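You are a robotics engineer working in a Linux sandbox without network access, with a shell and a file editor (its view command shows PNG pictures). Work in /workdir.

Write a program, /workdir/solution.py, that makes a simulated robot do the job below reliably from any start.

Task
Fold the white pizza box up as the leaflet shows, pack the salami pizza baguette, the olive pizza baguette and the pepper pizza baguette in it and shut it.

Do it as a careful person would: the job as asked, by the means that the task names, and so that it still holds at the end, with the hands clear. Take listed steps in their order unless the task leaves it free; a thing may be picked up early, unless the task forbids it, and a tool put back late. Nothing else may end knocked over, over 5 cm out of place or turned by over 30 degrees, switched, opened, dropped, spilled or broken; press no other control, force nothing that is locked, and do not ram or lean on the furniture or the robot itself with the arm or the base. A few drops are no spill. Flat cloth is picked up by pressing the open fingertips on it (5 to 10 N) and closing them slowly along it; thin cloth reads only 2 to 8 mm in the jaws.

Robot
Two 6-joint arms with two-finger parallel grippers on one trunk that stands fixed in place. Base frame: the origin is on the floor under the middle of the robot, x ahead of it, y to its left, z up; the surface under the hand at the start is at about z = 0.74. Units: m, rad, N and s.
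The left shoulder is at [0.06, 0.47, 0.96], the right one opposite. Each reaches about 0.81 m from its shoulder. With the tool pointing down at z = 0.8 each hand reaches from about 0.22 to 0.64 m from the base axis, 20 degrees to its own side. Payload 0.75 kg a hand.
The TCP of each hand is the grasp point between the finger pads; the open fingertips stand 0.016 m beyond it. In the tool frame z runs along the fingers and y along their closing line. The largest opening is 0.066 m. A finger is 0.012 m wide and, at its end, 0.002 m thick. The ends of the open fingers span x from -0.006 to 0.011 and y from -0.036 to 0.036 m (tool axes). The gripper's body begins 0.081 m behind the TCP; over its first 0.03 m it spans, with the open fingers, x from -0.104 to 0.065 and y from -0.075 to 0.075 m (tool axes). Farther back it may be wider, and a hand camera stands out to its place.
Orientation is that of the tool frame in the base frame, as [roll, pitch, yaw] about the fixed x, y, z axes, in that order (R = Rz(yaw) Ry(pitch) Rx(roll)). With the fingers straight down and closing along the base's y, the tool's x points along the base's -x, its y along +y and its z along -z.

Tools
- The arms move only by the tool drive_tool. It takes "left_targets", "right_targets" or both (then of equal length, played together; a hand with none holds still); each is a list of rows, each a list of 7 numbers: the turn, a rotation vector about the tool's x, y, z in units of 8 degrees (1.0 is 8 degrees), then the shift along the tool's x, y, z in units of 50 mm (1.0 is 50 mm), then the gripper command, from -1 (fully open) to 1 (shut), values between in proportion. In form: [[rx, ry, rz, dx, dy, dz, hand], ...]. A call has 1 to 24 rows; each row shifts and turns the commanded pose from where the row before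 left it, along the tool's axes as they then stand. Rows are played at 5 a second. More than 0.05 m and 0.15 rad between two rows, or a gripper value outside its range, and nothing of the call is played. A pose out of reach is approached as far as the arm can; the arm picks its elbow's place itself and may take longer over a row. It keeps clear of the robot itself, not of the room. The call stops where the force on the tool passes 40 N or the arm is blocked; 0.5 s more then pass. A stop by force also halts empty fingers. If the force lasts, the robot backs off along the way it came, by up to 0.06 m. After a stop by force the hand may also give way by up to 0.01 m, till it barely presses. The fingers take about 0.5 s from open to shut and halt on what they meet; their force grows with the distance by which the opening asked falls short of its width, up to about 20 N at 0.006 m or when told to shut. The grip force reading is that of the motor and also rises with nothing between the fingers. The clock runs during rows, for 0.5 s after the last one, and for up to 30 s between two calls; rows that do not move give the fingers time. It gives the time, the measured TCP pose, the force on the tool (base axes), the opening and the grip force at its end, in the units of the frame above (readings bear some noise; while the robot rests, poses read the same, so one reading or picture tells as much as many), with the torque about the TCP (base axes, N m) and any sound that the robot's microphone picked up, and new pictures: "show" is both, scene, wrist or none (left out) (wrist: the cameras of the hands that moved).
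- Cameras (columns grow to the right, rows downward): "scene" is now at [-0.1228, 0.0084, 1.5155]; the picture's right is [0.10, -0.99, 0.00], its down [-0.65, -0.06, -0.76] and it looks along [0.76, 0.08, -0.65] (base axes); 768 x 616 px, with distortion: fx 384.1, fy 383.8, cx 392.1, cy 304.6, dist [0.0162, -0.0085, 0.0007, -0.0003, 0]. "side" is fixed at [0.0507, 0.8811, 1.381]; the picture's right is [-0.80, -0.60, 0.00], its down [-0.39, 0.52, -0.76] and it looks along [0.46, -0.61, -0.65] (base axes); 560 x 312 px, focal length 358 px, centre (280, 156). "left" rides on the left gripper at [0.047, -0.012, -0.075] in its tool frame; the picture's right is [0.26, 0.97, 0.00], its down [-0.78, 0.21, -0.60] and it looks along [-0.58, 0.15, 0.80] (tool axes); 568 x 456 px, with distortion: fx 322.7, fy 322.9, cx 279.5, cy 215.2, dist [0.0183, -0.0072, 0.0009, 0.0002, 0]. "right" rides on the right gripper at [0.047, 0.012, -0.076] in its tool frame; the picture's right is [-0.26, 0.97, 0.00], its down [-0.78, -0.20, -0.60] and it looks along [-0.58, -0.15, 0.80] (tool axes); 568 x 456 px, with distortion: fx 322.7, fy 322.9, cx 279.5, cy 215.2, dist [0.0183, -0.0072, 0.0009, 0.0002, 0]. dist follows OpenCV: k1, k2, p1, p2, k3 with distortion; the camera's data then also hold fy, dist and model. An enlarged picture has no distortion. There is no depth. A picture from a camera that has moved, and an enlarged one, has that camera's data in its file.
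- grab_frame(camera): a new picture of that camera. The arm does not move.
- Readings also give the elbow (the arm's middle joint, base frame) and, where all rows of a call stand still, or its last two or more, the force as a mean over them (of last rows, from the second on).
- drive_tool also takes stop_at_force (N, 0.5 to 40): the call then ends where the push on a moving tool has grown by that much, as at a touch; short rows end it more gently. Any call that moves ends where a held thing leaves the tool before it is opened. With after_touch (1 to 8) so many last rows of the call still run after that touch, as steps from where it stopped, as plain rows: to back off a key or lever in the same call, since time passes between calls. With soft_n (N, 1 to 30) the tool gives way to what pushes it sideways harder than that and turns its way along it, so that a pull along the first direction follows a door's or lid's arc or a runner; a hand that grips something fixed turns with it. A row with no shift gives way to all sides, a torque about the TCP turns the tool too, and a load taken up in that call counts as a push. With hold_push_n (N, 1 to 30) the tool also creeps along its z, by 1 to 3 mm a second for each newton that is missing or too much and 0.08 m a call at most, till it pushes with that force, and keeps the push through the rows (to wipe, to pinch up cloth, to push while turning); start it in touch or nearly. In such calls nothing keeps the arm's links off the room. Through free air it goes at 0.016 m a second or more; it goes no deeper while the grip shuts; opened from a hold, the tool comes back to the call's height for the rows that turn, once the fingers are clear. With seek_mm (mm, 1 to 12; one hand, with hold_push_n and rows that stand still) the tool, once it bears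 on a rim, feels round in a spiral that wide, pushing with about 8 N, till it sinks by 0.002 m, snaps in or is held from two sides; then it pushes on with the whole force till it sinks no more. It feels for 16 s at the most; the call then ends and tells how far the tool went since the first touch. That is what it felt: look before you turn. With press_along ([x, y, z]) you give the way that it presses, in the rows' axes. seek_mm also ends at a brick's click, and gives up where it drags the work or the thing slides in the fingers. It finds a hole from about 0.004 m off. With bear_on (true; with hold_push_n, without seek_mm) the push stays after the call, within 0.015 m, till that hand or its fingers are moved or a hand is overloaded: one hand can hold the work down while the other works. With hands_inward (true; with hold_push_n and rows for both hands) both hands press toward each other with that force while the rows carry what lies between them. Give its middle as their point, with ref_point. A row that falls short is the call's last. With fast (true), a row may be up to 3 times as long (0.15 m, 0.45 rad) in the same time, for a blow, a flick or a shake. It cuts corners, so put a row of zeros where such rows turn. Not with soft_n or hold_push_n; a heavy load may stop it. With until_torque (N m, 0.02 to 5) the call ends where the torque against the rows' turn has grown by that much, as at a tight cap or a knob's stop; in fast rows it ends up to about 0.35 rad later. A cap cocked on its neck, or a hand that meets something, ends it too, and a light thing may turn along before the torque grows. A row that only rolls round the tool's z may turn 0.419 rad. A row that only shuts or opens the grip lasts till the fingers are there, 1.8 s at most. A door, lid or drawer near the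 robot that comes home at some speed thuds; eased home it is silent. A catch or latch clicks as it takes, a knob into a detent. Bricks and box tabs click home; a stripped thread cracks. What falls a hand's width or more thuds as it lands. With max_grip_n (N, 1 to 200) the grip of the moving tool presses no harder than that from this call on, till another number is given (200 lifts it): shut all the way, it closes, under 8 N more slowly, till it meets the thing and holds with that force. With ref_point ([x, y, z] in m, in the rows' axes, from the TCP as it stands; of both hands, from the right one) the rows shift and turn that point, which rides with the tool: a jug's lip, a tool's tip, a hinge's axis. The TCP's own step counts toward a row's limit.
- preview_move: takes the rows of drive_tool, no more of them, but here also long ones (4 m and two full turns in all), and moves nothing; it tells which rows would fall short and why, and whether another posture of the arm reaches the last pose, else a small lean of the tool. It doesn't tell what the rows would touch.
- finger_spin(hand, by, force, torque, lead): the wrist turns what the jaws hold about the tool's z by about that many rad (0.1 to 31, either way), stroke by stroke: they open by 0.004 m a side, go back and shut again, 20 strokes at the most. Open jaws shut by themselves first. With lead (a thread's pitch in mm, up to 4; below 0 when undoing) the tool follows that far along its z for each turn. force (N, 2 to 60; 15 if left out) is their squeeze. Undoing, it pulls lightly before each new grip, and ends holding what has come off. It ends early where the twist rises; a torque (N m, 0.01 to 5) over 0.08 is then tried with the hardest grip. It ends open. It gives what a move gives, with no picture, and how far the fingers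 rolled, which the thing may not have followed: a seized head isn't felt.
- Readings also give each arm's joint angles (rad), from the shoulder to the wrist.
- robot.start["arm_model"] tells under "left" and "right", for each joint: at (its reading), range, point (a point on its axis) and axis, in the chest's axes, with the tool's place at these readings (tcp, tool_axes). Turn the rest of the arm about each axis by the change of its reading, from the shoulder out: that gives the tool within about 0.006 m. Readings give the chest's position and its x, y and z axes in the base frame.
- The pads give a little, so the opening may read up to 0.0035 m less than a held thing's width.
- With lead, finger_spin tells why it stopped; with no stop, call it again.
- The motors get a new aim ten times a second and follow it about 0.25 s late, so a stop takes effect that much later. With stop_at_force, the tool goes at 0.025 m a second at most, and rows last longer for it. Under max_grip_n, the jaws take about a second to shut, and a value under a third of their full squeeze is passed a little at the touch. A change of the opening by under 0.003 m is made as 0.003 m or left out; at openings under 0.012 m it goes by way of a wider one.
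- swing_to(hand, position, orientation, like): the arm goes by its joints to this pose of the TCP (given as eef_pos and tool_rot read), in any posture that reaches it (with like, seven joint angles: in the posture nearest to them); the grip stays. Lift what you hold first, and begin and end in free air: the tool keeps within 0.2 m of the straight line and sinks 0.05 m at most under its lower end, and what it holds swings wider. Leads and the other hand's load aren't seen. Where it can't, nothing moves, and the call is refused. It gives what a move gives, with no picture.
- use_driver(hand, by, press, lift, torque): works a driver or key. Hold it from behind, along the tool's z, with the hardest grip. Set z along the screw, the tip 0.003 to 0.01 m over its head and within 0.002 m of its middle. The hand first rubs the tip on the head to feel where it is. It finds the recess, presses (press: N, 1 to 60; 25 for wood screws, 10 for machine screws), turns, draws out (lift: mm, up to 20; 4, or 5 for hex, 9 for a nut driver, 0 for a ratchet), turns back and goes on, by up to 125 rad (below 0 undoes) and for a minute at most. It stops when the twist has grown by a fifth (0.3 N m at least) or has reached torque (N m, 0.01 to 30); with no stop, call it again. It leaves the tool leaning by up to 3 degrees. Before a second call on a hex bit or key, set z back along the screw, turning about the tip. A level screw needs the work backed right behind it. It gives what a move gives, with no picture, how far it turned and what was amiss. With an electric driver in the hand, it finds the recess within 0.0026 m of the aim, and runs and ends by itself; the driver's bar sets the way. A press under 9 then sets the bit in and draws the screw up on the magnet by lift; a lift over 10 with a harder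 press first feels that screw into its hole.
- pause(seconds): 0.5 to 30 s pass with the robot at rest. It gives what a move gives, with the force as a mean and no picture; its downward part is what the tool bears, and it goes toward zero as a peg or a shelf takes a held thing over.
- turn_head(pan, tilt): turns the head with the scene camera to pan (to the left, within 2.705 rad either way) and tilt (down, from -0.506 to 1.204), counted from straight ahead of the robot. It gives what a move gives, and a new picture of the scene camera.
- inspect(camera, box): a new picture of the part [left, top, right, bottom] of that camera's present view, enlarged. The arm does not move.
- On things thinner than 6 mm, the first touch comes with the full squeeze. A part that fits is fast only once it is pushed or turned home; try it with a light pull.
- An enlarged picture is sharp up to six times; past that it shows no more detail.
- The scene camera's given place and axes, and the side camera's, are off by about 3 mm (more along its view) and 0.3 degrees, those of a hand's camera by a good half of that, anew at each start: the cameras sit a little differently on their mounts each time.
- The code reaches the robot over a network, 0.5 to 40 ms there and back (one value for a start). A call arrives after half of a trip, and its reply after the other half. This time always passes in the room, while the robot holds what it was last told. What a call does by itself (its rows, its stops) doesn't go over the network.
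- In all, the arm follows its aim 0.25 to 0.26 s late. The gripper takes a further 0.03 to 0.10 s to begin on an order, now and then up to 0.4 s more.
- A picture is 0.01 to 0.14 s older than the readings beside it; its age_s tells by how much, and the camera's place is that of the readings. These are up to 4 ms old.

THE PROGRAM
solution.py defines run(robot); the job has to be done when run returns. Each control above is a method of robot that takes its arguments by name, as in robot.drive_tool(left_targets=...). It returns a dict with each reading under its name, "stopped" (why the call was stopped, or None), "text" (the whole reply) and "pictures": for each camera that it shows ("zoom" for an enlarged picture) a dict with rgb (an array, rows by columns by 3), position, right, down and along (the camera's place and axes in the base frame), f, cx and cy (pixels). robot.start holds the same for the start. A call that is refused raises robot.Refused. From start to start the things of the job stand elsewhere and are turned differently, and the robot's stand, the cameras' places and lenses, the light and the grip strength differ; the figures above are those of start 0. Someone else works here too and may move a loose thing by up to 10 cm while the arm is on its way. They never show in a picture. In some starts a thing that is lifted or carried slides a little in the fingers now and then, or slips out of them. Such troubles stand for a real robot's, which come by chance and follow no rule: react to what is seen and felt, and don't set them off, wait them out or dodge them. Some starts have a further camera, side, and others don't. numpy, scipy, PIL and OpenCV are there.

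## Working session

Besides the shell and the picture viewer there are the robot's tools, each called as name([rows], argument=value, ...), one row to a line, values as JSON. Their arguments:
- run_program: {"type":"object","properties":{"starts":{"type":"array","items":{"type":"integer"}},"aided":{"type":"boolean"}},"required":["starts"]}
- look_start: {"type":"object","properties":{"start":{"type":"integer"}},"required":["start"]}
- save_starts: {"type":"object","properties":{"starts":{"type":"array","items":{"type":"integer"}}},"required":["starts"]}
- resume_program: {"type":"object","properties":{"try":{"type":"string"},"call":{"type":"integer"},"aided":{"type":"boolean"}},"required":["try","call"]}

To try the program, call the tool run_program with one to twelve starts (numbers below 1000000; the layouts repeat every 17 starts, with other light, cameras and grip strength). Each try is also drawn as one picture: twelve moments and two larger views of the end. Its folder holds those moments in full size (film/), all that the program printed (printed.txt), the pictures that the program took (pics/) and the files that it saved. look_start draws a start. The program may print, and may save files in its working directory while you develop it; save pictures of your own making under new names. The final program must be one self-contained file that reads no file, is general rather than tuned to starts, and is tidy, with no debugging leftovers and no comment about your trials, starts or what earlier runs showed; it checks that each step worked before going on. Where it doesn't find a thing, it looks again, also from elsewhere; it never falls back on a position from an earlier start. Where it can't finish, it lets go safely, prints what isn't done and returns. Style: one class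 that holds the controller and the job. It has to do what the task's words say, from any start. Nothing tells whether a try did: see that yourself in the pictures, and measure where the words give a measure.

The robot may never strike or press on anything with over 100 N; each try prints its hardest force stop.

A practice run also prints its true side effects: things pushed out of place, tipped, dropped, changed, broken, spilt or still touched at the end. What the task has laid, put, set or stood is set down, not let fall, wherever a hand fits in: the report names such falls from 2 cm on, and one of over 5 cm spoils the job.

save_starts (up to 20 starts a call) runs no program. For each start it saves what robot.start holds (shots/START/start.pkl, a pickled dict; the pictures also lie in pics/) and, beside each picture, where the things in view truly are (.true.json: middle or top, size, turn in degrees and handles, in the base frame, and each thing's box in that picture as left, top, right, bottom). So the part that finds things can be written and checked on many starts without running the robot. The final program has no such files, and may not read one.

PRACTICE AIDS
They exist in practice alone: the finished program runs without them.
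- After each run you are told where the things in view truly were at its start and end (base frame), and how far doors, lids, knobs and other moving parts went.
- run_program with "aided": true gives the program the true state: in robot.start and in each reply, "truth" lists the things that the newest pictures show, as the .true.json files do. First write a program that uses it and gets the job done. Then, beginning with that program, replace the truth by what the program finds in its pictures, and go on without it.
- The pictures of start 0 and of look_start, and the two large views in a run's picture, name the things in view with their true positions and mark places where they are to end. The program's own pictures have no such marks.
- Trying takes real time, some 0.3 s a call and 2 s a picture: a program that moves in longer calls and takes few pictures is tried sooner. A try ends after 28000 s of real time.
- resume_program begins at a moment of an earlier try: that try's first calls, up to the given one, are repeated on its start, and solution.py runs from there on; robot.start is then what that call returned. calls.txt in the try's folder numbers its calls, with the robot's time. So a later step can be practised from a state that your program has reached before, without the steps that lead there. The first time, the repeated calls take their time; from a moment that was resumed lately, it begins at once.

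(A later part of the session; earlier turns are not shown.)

```bash
cd /workdir; ls; wc -l src/*.py; cat src/a_head.py src/b_move.py
```

```text
__pycache__
body.py
boxm.py
cal1.py
core.py
dev.json
dev.py
dev_solution.py
dry.py
dry2.py
dry2_ctx11.py
ev.py
exp1.py
exp_near.py
ff.sh
fg.sh
fit061.pkl
fl.sh
geo0.py
id1.py
id2.py
id3.py
id4.py
id5.py
id6.py
id7.py
job.py
kin.py
lagfit.py
last.sh
lay.py
lg.py
m1.png
m2.png
mk.sh
montage.py
old_collect.py
ortho.py
pick_0
pick_1
pics
rep.py
runs
shots
sol_chain.py
sol_front.py
sol_main.py
solution.py
src
src_ctx10
src_ctx11
src_ctx13
src_ctx14
start0
wrap.py
wrap_ctx11.py
  294 src/a_head.py
  304 src/b_move.py
  343 src/c_see.py
  392 src/d_fold.py
  289 src/e_pack.py
 1622 total
"""Fold a pizza box as its leaflet shows, pack three baguettes in it and shut it.

One filter holds the box's place, its hinge angles and the errors of the cameras and the arms.
It is fed by fitting the card's edges to pictures. Every step is planned in the box's frame,
checked by a new look and repeated if it has missed.

Box frame: the origin is under the middle of the bottom, X points away from the robot, Y toward
the lid and Z up. A hand pose is (point between the fingertips, orientation, opening) in it.
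Lengths are in metres. Angles are in degrees, except for joints and inside the filter.
"""
import re
from contextlib import suppress
from functools import partial
from itertools import product
from types import SimpleNamespace

import cv2
import numpy as np
from scipy.ndimage import gaussian_filter1d, map_coordinates
from scipy.spatial import cKDTree
from scipy.spatial.transform import Rotation


def vec(*values):
    return np.array(values, float)


def unit(v):
    return v / (np.linalg.norm(v, axis=-1, keepdims=True) + 1e-12)


def sind(angle):
    return np.sin(np.radians(angle))


def cosd(angle):
    return np.cos(np.radians(angle))


def heading(v):
    return np.degrees(np.arctan2(v[1], v[0]))


def rotmat(v):
    return cv2.Rodrigues(np.asarray(v, float))[0]


def rotvec(matrix):
    return Rotation.from_matrix(matrix).as_rotvec()


def Rx(angle):
    return rotmat((np.radians(angle), 0, 0))


def Ry(angle):
    return rotmat((0, np.radians(angle), 0))


def Rz(angle):
    return rotmat((0, 0, np.radians(angle)))


def steps(first, last, size):
    """Even steps of at most this size, without the first value and with the last."""
    return np.linspace(first, last, int(np.ceil(abs(last - first) / size)) + 1)[1:]


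def block(*spans, spacing=0.014):
    """Points on the faces of a cuboid."""
    axes = [np.r_[low, steps(low, high, spacing)] for low, high in spans]
    return np.array([p for p in product(*axes) if any(v in span for v, span in zip(p, spans))])


def mirrored(outline):
    return [(-x, y) for x, y in outline[::-1]]


def symmetric(*half):
    return list(half) + mirrored(half)


# The arms.
SHOULDER = {"left": vec(0.06, 0.47, 0.96), "right": vec(0.06, -0.47, 0.96)}
SENSE = {"left": -1, "right": 1}
UPPER_ARM, UPPER_ARM_BEND, FOREARM, HAND = 0.30585, 0.1958, 0.300, 0.1997
TOOL_AXES = np.array([[0, 0, 1], [0, 1, 0], [-1, 0, 0]], float)
JOINT_RANGE = np.radians([[-170, -100, 14, -172, 6, -172], [170, 69, 170, 172, 124, 172]])
JOINT_GRACE = np.outer((-1, 1), np.radians([0, 1, 0, 0, 2, 12]))
JOINT_EASE = np.radians([[-170, -90, 34, -170, 21, -170], [170, 65.5, 165, 170, 120, 170]])
PARKED = np.radians([-28, -14, 104, 0, 90, 0])
OPEN = 0.066
TIP = vec(0.002, 0, 0.016)
DOWN = np.diag([-1.0, 1, -1])
JAWS_X, JAWS_X_FLIPPED = Rz(-90) @ DOWN, Rz(90) @ DOWN
LEVEL = Ry(-90) @ JAWS_X
FINGER = block((-0.008, 0.008), (0, 0.02), (-0.09, -0.04))
FINGER = np.vstack([FINGER, block((-0.006, 0.006), (0, 0.004), (-0.028, 0))])
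HAND_BODY = {name: np.vstack([
    block((-0.035, 0.035), (-0.075, 0.075), (-0.111, -0.081)),
    block((-0.032, 0.032), (-0.03, 0.03), (-0.22, -0.111)),
    block((-0.104, -0.06), (-0.022, 0.022), (-0.125, -0.085)),
    block((-0.07, -0.03), (-0.015, 0.015), (-0.15, -0.115)),
    block((0.035, 0.065), (sense * 0.012 - 0.013, sense * 0.012 + 0.013), (-0.095, -0.068)),
]) - TIP for name, sense in SENSE.items()}
JOINT_STRIDE = np.radians([4, 4, 6, 8, 7, 8])

# The room: the middle of the arms' workspace, and heights over the table.
WORKSPACE = vec(0.48, 0.2, 0.74, 0)
PLATFORM_FRONT, PLATFORM_HEIGHT, CLUTTER_HEIGHT = 0.16, 0.093, 0.12

# The food. A shape is half its length, half its width and its corners' radius.
SAUCE, SAUCE_HEIGHT, TRAY, TRAY_FLOOR = (0.069, 0.021, 0.018), 0.02, (0.125, 0.1, 0.01), 0.004
SLOTS = {"salami": 0.055, "olive": -0.018, "pepper": -0.056}
LIFT, HOLD_DOWN = 0.08, vec(0, 0, -0.003)


def arm_frames(name, q):
    """The fingertip point, the tool's axes, and the axis and origin of each joint."""
    sense, q = SENSE[name], np.degrees(q)
    turret = Rz(sense * q[0])
    elbow = SHOULDER[name] + UPPER_ARM * (turret @ Ry(q[1] + np.degrees(UPPER_ARM_BEND) - 90))[:, 0]
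    forearm = turret @ Ry(q[1] + q[2] - 90)
    wrist = elbow + FOREARM * forearm[:, 0]
    rolled = forearm @ Rx(sense * q[3])
    tool = rolled @ Ry(q[4]) @ Rx(sense * q[5]) @ TOOL_AXES
    axes = [vec(0, 0, sense), turret[:, 1], turret[:, 1],
            sense * forearm[:, 0], rolled[:, 1], sense * tool[:, 2]]
    origins = [SHOULDER[name]] * 2 + [elbow] + [wrist] * 3
    return wrist + tool @ (TIP + (0, 0, HAND)), tool, np.array(axes), np.array(origins)


def arm_joints(name, point, tool):
    """The joint angles for a fingertip point and the tool's axes; a straight arm if too far."""
    sense = SENSE[name]
    wrist = point - tool @ (TIP + (0, 0, HAND)) - SHOULDER[name]
    span = min(np.linalg.norm(wrist), UPPER_ARM + FOREARM - 1e-6)
    rise = np.arctan2(wrist[2], np.hypot(*wrist[:2]))
    upper = rise + np.arccos((UPPER_ARM**2 + span**2 - FOREARM**2) / (2 * UPPER_ARM * span))
    fore = rise - np.arccos((FOREARM**2 + span**2 - UPPER_ARM**2) / (2 * FOREARM * span))
    m = (Rz(heading(wrist)) @ rotmat((0, -fore, 0))).T @ tool @ TOOL_AXES.T
    return vec(sense * np.radians(heading(wrist)), np.pi / 2 - upper - UPPER_ARM_BEND,
               upper - fore + UPPER_ARM_BEND, sense * np.arctan2(m[1, 0], -m[2, 0]),
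               np.arccos(np.clip(m[0, 0], -1, 1)), sense * np.arctan2(m[0, 1], m[0, 2]))


def within(q, limits):
    return bool(((q >= limits[0]) & (q <= limits[1])).all())


def by_finger(side, point, tool, opening, back=0.0):
    """The pose that puts one finger's inner face at a point, this far back from its end."""
    return point - tool @ vec(0, side * opening / 2, -back), tool, opening


def moved(pose, offset):
    return (pose[0] + offset, *pose[1:])


def joint_lag(q, way):
    """How far the soft joints stay behind their aim, by weight and by friction."""
    out = UPPER_ARM * np.sin(q[1] + UPPER_ARM_BEND) + FOREARM * np.sin(q[1] + q[2]) - 0.42
    weight = vec(0, -1.2 - 2.5 * out, -0.5 - 0.5 * out, 0, 0.05, 0)
    return np.radians(weight + way * vec(0.15, 1.05 + 2.2 * out, 0.48, 0.2, 0.25, 0.15))


# The blank, drawn flat. Each panel has a parent, a point on its hinge, its axis and an outline.
CARD, WALL = 0.003, 0.0495
SIDE = [(0.1065, -0.1045), (0.156, -0.1045), (0.156, 0.1045), (0.1065, 0.1045)]
FRONT_EAR = [(0.11, -0.164), (0.1445, -0.164), (0.1545, -0.1445), (0.1545, -0.1033), (0.11, -0.1033)]
BACK_EAR = [(0.11, 0.1033), (0.1545, 0.1033), (0.1545, 0.14), (0.1445, 0.1595), (0.11, 0.1595)]
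WING = [(0.1015, 0.1625), (0.11, 0.164), (0.121, 0.172), (0.131, 0.184), (0.1433, 0.206),
        (0.1433, 0.3365), (0.1015, 0.352)]
PANELS = {
    "bottom": (None, None, None, symmetric((0.1065, -0.1065), (0.1065, 0.1065))),
    "near side": ("bottom", (-0.1065, 0), (0, 1), mirrored(SIDE)),
    "far side": ("bottom", (0.1065, 0), (0, -1), SIDE),
    "near back ear": ("near side", (0, 0.1033), (1, 0), mirrored(BACK_EAR)),
    "far back ear": ("far side", (0, 0.1033), (1, 0), BACK_EAR),
    "near front ear": ("near side", (0, -0.1033), (-1, 0), mirrored(FRONT_EAR)),
    "far front ear": ("far side", (0, -0.1033), (-1, 0), FRONT_EAR),
    "front wall": ("bottom", (0, -0.1065), (-1, 0), symmetric((0.108, -0.1567), (0.108, -0.1065))),
    "wall top": ("front wall", (0, -0.1557), (-1, 0), symmetric((0.1035, -0.1626), (0.1035, -0.1557))),
    "inner wall": ("wall top", (0, -0.1626), (-1, 0), symmetric(
        (0.043, -0.2105), (0.045, -0.2135), (0.077, -0.2135), (0.079, -0.2105), (0.101, -0.2105),
        (0.1035, -0.1626))),
    "back wall": ("bottom", (0, 0.1065), (1, 0), symmetric((0.107, 0.1065), (0.107, 0.1559))),
    "lid": ("back wall", (0, 0.1559), (1, 0), symmetric((0.103, 0.1559), (0.103, 0.359))),
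    "near wing": ("lid", (-0.1015, 0), (0, 1), mirrored(WING)),
    "far wing": ("lid", (0.1015, 0), (0, -1), WING),
    "flap": ("lid", (0, 0.3575), (1, 0), symmetric((0.0965, 0.3575), (0.086, 0.3995))),
}
NAMES = list(PANELS)
SIDES = {"far": 1, "near": -1}
LOW_WALL, ROLL = 28, {"far": (0, 52), "near": (-13, 44)}
FRONT = ("front wall", "wall top", "inner wall")
TRIES = 6


def draw_blank():
    """A map of the flat blank, one cell a millimetre, that holds the number of each panel."""
    cells = np.full((700, 400), -1, np.int16)
    for number, (*_, outline) in enumerate(PANELS.values()):
        corners = np.round((np.array(outline) + (0.2, 0.25)) * 16000).astype(np.int32)
        cv2.fillPoly(cells, [corners], number, shift=4)
    return cells


BLANK = draw_blank()


def panel_at(points):
    cell = np.clip((points[..., :2] + (0.2005, 0.2505)) * 1000, 0, (399, 699)).astype(int)
    return BLANK[cell[..., 1], cell[..., 0]]


def front_angles(rise, fold):
    """How the front's three hinges share a fold over the ears."""
    top = min(max(fold / 2, fold - 25), 90)
    return dict(zip(FRONT, (rise, top, fold - top)))


def sample_rims():
    """Points along every panel's outline: place, outward way, panel, and whether it is cut."""
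    rows = []
    for number, (*_, outline) in enumerate(PANELS.values()):
        for a, b in zip(np.array(outline), np.roll(outline, -1, 0)):
            count, along = int(np.linalg.norm(b - a) / 0.006), unit(b - a)
            rows += [(*(a + (b - a) * (k + 0.5) / count), 0, along[1], -along[0], 0, number)
                     for k in range(count)]
    rows = np.array(rows)
    point, out = rows[:, :3], rows[:, 3:6]
    return point, out, rows[:, 6].astype(int), panel_at(point + 0.0015 * out) < 0


def carried_by(hinge):
    """The panels that turn with this one."""
    return [hinge] + [n for child in NAMES if PANELS[child][0] == hinge for n in carried_by(child)]


def panel_frames(angles):
    """For hinge angles by name: how each panel is turned and shifted from the flat drawing."""
    frames = {"bottom": (np.eye(3), vec(0, 0, CARD / 2))}
    for name, (parent, pivot, axis, _) in list(PANELS.items())[1:]:
        turn, shift = frames[parent]
        turned = turn @ rotmat(vec(*axis, 0) * np.radians(angles[name]))
        frames[name] = turned, shift + (turn - turned) @ vec(*pivot, 0)
    return frames


RIM_POINT, RIM_OUT, RIM_PANEL, RIM_CUT = sample_rims()
FACE_POINT = np.array(list(product(np.arange(-0.15, 0.16, 0.012), np.arange(-0.21, 0.4, 0.012), [0])))
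FACE_POINT = FACE_POINT[panel_at(FACE_POINT) >= 0]
CARD_POINT, CARD_PANEL = np.vstack([FACE_POINT, RIM_POINT]), np.r_[panel_at(FACE_POINT), RIM_PANEL]
CARRIES = np.array([[name in carried_by(hinge) for hinge in NAMES[1:]] for name in NAMES])

# The filter's state. JITTER is the error of one picture alone, and BOX is x, y, z and yaw. An arm
# has six joint offsets, a shift of its base, and the shift and the turn of its camera's mount.
JITTER, HEAD, BOX, ANGLES = np.arange(6), np.arange(6, 12), np.arange(12, 16), np.arange(16, 30)
ARM = {"left": np.arange(30, 45), "right": np.arange(45, 60)}
HINGE = dict(zip(NAMES[1:], ANGLES))
ARM_DOUBT = np.r_[np.radians([1.3, 0.6, 0.6, 4, 2, 2.2]), 0.008, 0.004, 0.003, [0.0018] * 3, [0.002] * 3]
FIRST_DOUBT = np.r_[[1] * 6, 0.002, 0.002, 0.004, [0.004] * 3, 1, 1, 0.001, 1, [0.002] * 14,
                    ARM_DOUBT, ARM_DOUBT]


def project(picture, camera, points):
    """The pixels of points, for a camera given as its place and axes."""
    seen = (points - camera[0]) @ camera[1]
    depth = np.maximum(seen[..., 2], 1e-3)
    x, y = seen[..., 0] / depth, seen[..., 1] / depth
    if picture.get("dist") is not None:
        k1, k2, p1, p2, k3 = picture["dist"]
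        r = np.minimum(x * x + y * y, 2)
        gain = 1 + r * (k1 + r * (k2 + r * k3))
        x, y = (x * gain + 2 * p1 * x * y + p2 * (r + 2 * x * x),
                y * gain + 2 * p2 * x * y + p1 * (r + 2 * y * y))
    return np.stack([picture["cx"] + picture["f"] * x,
                     picture["cy"] + picture.get("fy", picture["f"]) * y], -1)


def sample(image, pixels, outside=0.0):
    return map_coordinates(image, [pixels[..., 1], pixels[..., 0]], order=1, cval=outside)


def disc(radius):
    return cv2.getStructuringElement(cv2.MORPH_ELLIPSE, (2 * int(radius) + 1,) * 2)


def outside(points, shape):
    """How far points lie outside a rounded rectangle; below 0 inside."""
    past = np.abs(points) - shape[:2] + shape[2]
    return np.linalg.norm(np.maximum(past, 0), axis=-1) + np.minimum(past.max(-1), 0) - shape[2]


class BoxPacker:
    """The controller and the job. A step that misses raises RuntimeError and is tried anew."""

    def __init__(self, robot):
        self.robot, self.reading, self.heard = robot, robot.start, ""
        self.state = np.zeros(len(FIRST_DOUBT))
        self.state[BOX] = WORKSPACE
        self.doubt = np.diag(FIRST_DOUBT**2)
        self.unseen, self.resting = set(), np.zeros(len(HINGE))
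        self.random = np.random.default_rng(0)
        self.edge, self.free = 0.25, (1.0, -1.0)
        self.tray = None
        self.tray_moved, self.placed = vec(0, 0, 0), set()
        self.scene, self.surveyed = robot.start["pictures"]["scene"], False
        self.left, self.right = self.arms = [SimpleNamespace(name=name) for name in SHOULDER]
        for arm in self.arms:
            self.take_over(arm)
            arm.opening, arm.adrift = OPEN, True

    # ---- Driving the arms ----

    def call(self, control, **arguments):
        try:
            reply = getattr(self.robot, control)(**arguments)
        except self.robot.Refused as refusal:
            for arm in self.arms:
                arm.adrift = True
            raise RuntimeError(f"{control} was refused: {refusal}") from refusal
        if "left_eef_pos" in reply:
            self.reading = reply
        self.heard += "".join(line for line in reply["text"].split("\n") if "heard" in line)
        return reply

    def wait(self, seconds):
        for _ in range(seconds // 10):
            self.call("pause", seconds=10)

    def read(self, arm, name):
        return self.reading[f"{arm.name}_{name}"]

    def width(self, arm):
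        return self.read(arm, "grip_width")

    def joints(self, arm):
        tool = Rotation.from_euler("xyz", self.read(arm, "tool_rot")).as_matrix()
        return arm_joints(arm.name, self.read(arm, "eef_pos") + tool @ TIP, tool)

    def take_over(self, arm):
        """Go on from the measured pose, which is the commanded one after a stop."""
        arm.aim = arm.farthest = self.joints(arm)
        arm.way, arm.trim = np.zeros((2, 6))
        arm.lead = joint_lag(arm.aim, 0)
        arm.sent = arm.aim + arm.lead

    def regain(self, arm):
        """Make the commanded pose known again after the arm has given way by itself."""
        if arm.adrift:
            asked = self.joints(arm)
            self.call("swing_to", hand=arm.name, position=list(self.read(arm, "eef_pos")),
                      orientation=list(self.read(arm, "tool_rot")),
                      like=list(self.read(arm, "joint angles")))
            self.take_over(arm)
            arm.sent, arm.lead, arm.adrift = asked, asked - arm.aim, False

    def hand(self, arm, q=None):
        """The pose at which the arm is aimed, or the one that it has at these joint readings."""
        errors = self.state[ARM[arm.name]]
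        point, tool = arm_frames(arm.name, (arm.aim if q is None else q) + errors[:6])[:2]
        return self.to_box(point + errors[6:9]), self.box_frame()[1].T @ tool, arm.opening

    def solve(self, arm, point, tool):
        errors = self.state[ARM[arm.name]]
        point, tool = self.to_room(point) - errors[6:9], self.box_frame()[1] @ tool
        return arm_joints(arm.name, point, tool) - errors[:6]

    def reaches(self, arm, point, tool):
        return within(self.solve(arm, point, tool)[1:3], JOINT_EASE[:, 1:3])

    def leaning(self, arm, point, tool):
        """The tool's axes, leaned toward the shoulder as far as the reach asks."""
        away = point - self.to_box(SHOULDER[arm.name])
        tools = [rotmat(unit(vec(away[1], -away[0], 0)) * np.radians(angle)) @ tool for angle in range(55)]
        return next((tool for tool in tools if self.reaches(arm, point, tool)), tools[-1])

    def facing(self, arm, point, least):
        """The axes of a tool with level fingertips that leans toward its side, easy on the joints."""
        away = heading(point - self.to_box(SHOULDER[arm.name]))
        tools = (Rz(away + SENSE[arm.name] * turn) @ Ry(-lean) @ DOWN
                 for lean in range(least, 55) for turn in range(0, 50, 3))
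        easy = (tool for tool in tools if within(self.solve(arm, point, tool), JOINT_EASE))
        return next(easy, Rz(away) @ Ry(-55) @ DOWN)

    def backed(self, arm, pose, distance):
        """A pose drawn back along its fingers by this distance, or as far as the arm reaches."""
        poses = (moved(pose, -back * pose[1][:, 2]) for back in np.linspace(distance, 0, 12))
        return next((p for p in poses if within(self.solve(arm, *p[:2]), JOINT_RANGE)), pose)

    def rows_to(self, arm, q, opening, leading):
        """The rows that bring the arm to these joint angles, led by what the joints will lag."""
        q = np.clip(q, *JOINT_RANGE)
        change = q - arm.farthest
        if leading:
            turned = (change * arm.way <= 0) & (np.abs(change) > 0.001)
            arm.way = np.where(turned, np.sign(change), arm.way)
            arm.lead = joint_lag(q, arm.way) + arm.trim
        arm.farthest = np.where((change * arm.way > 0) | (not leading), q, arm.farthest)
        (start, first), (end, last) = (arm_frames(arm.name, x)[:2] for x in (arm.sent, q + arm.lead))
        shift, turn = end - start - (last - first) @ TIP, rotvec(first.T @ last)
        count = int(max(np.linalg.norm(shift) / 0.049, np.linalg.norm(turn) / 0.148)) + 1
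        arm.aim, arm.sent, arm.opening = q, q + arm.lead, opening
        return [np.r_[turn / count / np.radians(8), shift @ first @ rotmat(turn * k / count) / count / 0.05,
                      np.clip(1 - 2 * opening / OPEN, -1, 1)].tolist() for k in range(count)]

    def play(self, arms, courses, may_stop=False, **options):
        """Drive each arm through its (joints, opening) targets. Where it may stop, a slip of the
        card is passed over and any other stop ends the move."""
        for arm, course in zip(arms, courses):
            for (q, _), (before, _) in zip(course, [(arm.aim, 0), *course]):
                q[5] = np.unwrap([before[5], q[5]])[1]
                if not within(q, JOINT_RANGE + JOINT_GRACE):
                    raise RuntimeError(f"the {arm.name} arm doesn't reach")
        pressing = "hold_push_n" in options
        if pressing:
            options["press_along"] = (-arm_frames(arms[0].name, arms[0].sent)[1][2]).tolist()
            arms[0].adrift = True
        rows, passed = [], []
        for number, targets in enumerate(zip(*courses), 1):
            new = [self.rows_to(arm, *target, not pressing) for arm, target in zip(arms, targets)]
            count = max(map(len, new))
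            rows += zip(*(part + [[0.0] * 6 + part[-1][6:]] * (count - len(part)) for part in new))
            passed += [number] * count
        for first in range(0, len(rows), 24):
            parts = zip(arms, zip(*rows[first:first + 24]))
            targets = {f"{arm.name}_targets": list(part) for arm, part in parts}
            reply = self.call("drive_tool", **targets, **options)
            if reply["stopped"] or "out of reach" in reply["text"]:
                self.left.adrift = self.right.adrift = True
                for arm in arms:
                    self.take_over(arm)
                if not may_stop:
                    raise RuntimeError(f"the arm was stopped: {reply['stopped'] or 'out of reach'}")
                slip = re.search(r"row (\d+).*left the tool", reply["stopped"] or "")
                if slip:
                    done = passed[first + int(slip[1]) - 1]
                    self.play(arms, [course[done:] for course in courses], may_stop, **options)
                return

    def follow(self, arm, poses, stride=0.025, **options):
        """Move the hand through these poses on straight ways."""
        course = []
        for start, end in zip([self.hand(arm)] + poses, poses):
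            shift, turn = end[0] - start[0], rotvec(start[1].T @ end[1])
            count = max(1, np.linalg.norm(shift) / stride, np.linalg.norm(turn) / 0.096)
            course += [(self.solve(arm, start[0] + share * shift, start[1] @ rotmat(share * turn)),
                        start[2] + share * (end[2] - start[2])) for share in steps(0, 1, 1 / count)]
        self.play([arm], [course], **options)

    def shift(self, arm, offset, **options):
        self.follow(arm, [moved(self.hand(arm), offset)], **options)

    def set_jaws(self, arm, openings, **options):
        self.play([arm], [[(arm.aim, opening) for opening in openings]], **options)

    def arrive(self, arm, pose):
        """Glide to a pose through free air, and trim the joints until the readings agree."""
        start = self.hand(arm)[0]
        self.follow(arm, [moved(pose, share * 0.015 * unit(start - pose[0])) for share in (1, 0.4, 0.12, 0)
                          if share * 0.015 <= np.linalg.norm(start - pose[0])])
        for _ in range(3):
            point, tool, _ = self.hand(arm, self.joints(arm))
            if np.linalg.norm(point - pose[0]) < 0.0015 and np.linalg.norm(rotvec(tool.T @ pose[1])) < 0.01:
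                break
            miss = arm.aim - self.joints(arm)
            miss[np.abs(miss) < 0.0012] = 0
            friction = joint_lag(arm.aim, 1) - joint_lag(arm.aim, 0)
            change = np.where(miss * arm.way < 0, -0.3 * np.sign(miss) * friction, 0.9 * miss)
            arm.trim = np.clip(arm.trim + change, -0.025, 0.025)
            arm.way, arm.farthest = np.where(miss != 0, np.sign(miss), arm.way), arm.aim
            self.set_jaws(arm, [arm.opening])

    def press_down(self, arm, force, **options):
        """Press on what lies just below. The first step takes up the joints' friction."""
        self.shift(arm, (0, 0, -0.002))
        self.set_jaws(arm, [arm.opening] * 10, hold_push_n=force, **options)
        if self.hand(arm, self.joints(arm))[0][2] < -0.008:
            raise RuntimeError("the fingers find nothing to press on")

    def drag(self, arm, offset, force):
        """Slide what lies under the fingertips, make up for what the arm trails, and lift off."""
        self.press_down(arm, force)
        goal = self.hand(arm, self.joints(arm))[0] + offset @ self.box_frame()[1]
        for _ in range(3):
            miss = (goal - self.hand(arm, self.joints(arm))[0]) * (1, 1, 0)
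            if np.linalg.norm(miss) > 0.002:
                self.shift(arm, miss, stride=0.007, hold_push_n=force)
        self.lift_off(arm)

    def lift_off(self, arm):
        self.regain(arm)
        self.shift(arm, (0, 0, 0.06))

    def carry(self, place, arms, poses, shares=None, **options):
        """Slide the box to a place (x, y). Each hand has one pose, or one for each share of the way."""
        start = self.state[BOX].copy()
        change = vec(*place, start[2], 0) - start
        if shares is None:
            shares = steps(0, 1, 0.008 / max(0.016, np.hypot(*change[:2]), 0.23 * abs(change[3])))
        courses = [[] for _ in arms]
        for number, share in enumerate(shares):
            self.state[BOX] = start + share * change
            for arm, course, pose in zip(arms, courses, poses):
                point, tool, opening = pose[number] if isinstance(pose, list) else pose
                course.append((self.solve(arm, point, tool), opening))
        self.state[BOX] = start
        self.play(arms, courses, **options)
        self.state[BOX] = start + change

    def body(self, arm, q, opening):
        """Points on the fingers, the hand and the forearm."""
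        errors = self.state[ARM[arm.name]]
        point, tool, _, origins = arm_frames(arm.name, q + errors[:6])
        finger = FINGER + (0, opening / 2, 0)
        hand = point + np.vstack([finger, finger * (1, -1, 1), HAND_BODY[arm.name]]) @ tool.T
        forearm = np.linspace(origins[2], origins[3], 16)[:, None] + 0.032 * np.vstack([np.eye(3), -np.eye(3)])
        return np.vstack([hand, forearm.reshape(-1, 3)]) + errors[6:9]

    def room_gap(self, points):
        """How far points stay from the platform, the table, the tray and the things beside them."""
        x, y, z = (points - (0, 0, self.state[BOX[2]])).T
        (right, left), front = self.free, self.edge - x
        solids = [(x - PLATFORM_FRONT, z - PLATFORM_HEIGHT), (front, z), (front, z - 0.025, y - right),
                  (front, z - CLUTTER_HEIGHT, np.minimum(y - right + 0.25, left - 0.01 - y))]
        return min(np.max(gaps, 0).min() for gaps in solids)

    def gaps(self, arm, targets):
        """How far the arm stays from everything else at each of these (joints, opening) targets."""
        other = self.left if arm is self.right else self.right
        near = cKDTree(np.vstack([self.card_points(), self.body(other, other.aim, other.opening)]))
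        bodies = (self.body(arm, *target) for target in targets)
        return np.array([min(near.query(body, distance_upper_bound=0.05)[0].min(), self.room_gap(body))
                         for body in bodies])

    def travel(self, arm, goal, opening, least=0.008):
        """Take the arm to these joint angles by the clearest of several routes."""
        self.regain(arm)
        arm.trim, routes = np.zeros(6), [[goal]]
        for lift in np.radians([6, 14, 26, 40]):
            up = vec(0, -lift, 0, 0, 0, 0)
            routes += [[arm.aim + up, goal + up, goal], [arm.aim + up, PARKED, goal + up, goal]]
        best = np.inf
        for route in routes:
            joints = [a + share * (b - a) for a, b in zip([arm.aim] + route, route)
                      for share in steps(0, 1, 1 / max(1, np.linalg.norm((b - a) / JOINT_STRIDE)))]
            if 0.1 * len(joints) < best and all(within(q, JOINT_RANGE) for q in joints):
                course = list(zip(joints, np.linspace(arm.opening, opening, len(joints) + 1)[1:]))
                gaps = self.gaps(arm, course)
                cost = 0.1 * len(course) + (np.maximum(0.045 - gaps, 0)**2).sum() / 0.012**2
                if cost < best and gaps[2:-2].min(initial=1) > least:
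                    best, chosen = cost, course
        if best == np.inf:
            raise RuntimeError(f"the {arm.name} arm finds no free way")
        self.play([arm], [chosen])

    def park(self, arm):
        if np.abs(arm.aim - PARKED).max() > 0.1:
            self.travel(arm, PARKED, max(arm.opening, 0.03), least=0)

    def approach(self, arm, pose, hover=None):
        """Travel to a pose near the card, look from there, and glide in if the box still stands."""
        hover = hover or self.backed(arm, pose, 0.055)
        self.travel(arm, self.solve(arm, *hover[:2]), hover[2])
        before = self.to_room(pose[0])
        self.look(arm)
        if np.linalg.norm(self.to_room(pose[0]) - before) > 0.02:
            raise RuntimeError("the box has moved")
        self.follow(arm, [hover])
        self.arrive(arm, pose)

    def check_place(self, arm, slack, trouble):
        if np.linalg.norm(self.hand(arm, self.joints(arm))[0] - self.hand(arm)[0]) > slack:
            raise RuntimeError(trouble)

    def holds(self, arm):
        return 0.0009 < self.width(arm) < 0.007

    def check_pinch(self, arm):
        if not self.holds(arm):
            raise RuntimeError(f"the {arm.name} hand doesn't hold the card")

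    def pinch(self, arm):
        self.set_jaws(arm, [0.022, 0.013, 0, 0, 0])
        self.check_pinch(arm)

    def let_go(self, arm, opening=0.026, back=0.06):
        self.set_jaws(arm, [opening] * 3, max_grip_n=200)
        self.follow(arm, [self.backed(arm, self.hand(arm), back)])

    def clear_view(self, arm, angles):
        """Park an arm and see where the hinges stand that it has moved."""
        self.expect(angles)
        self.park(arm)
        self.look()
```

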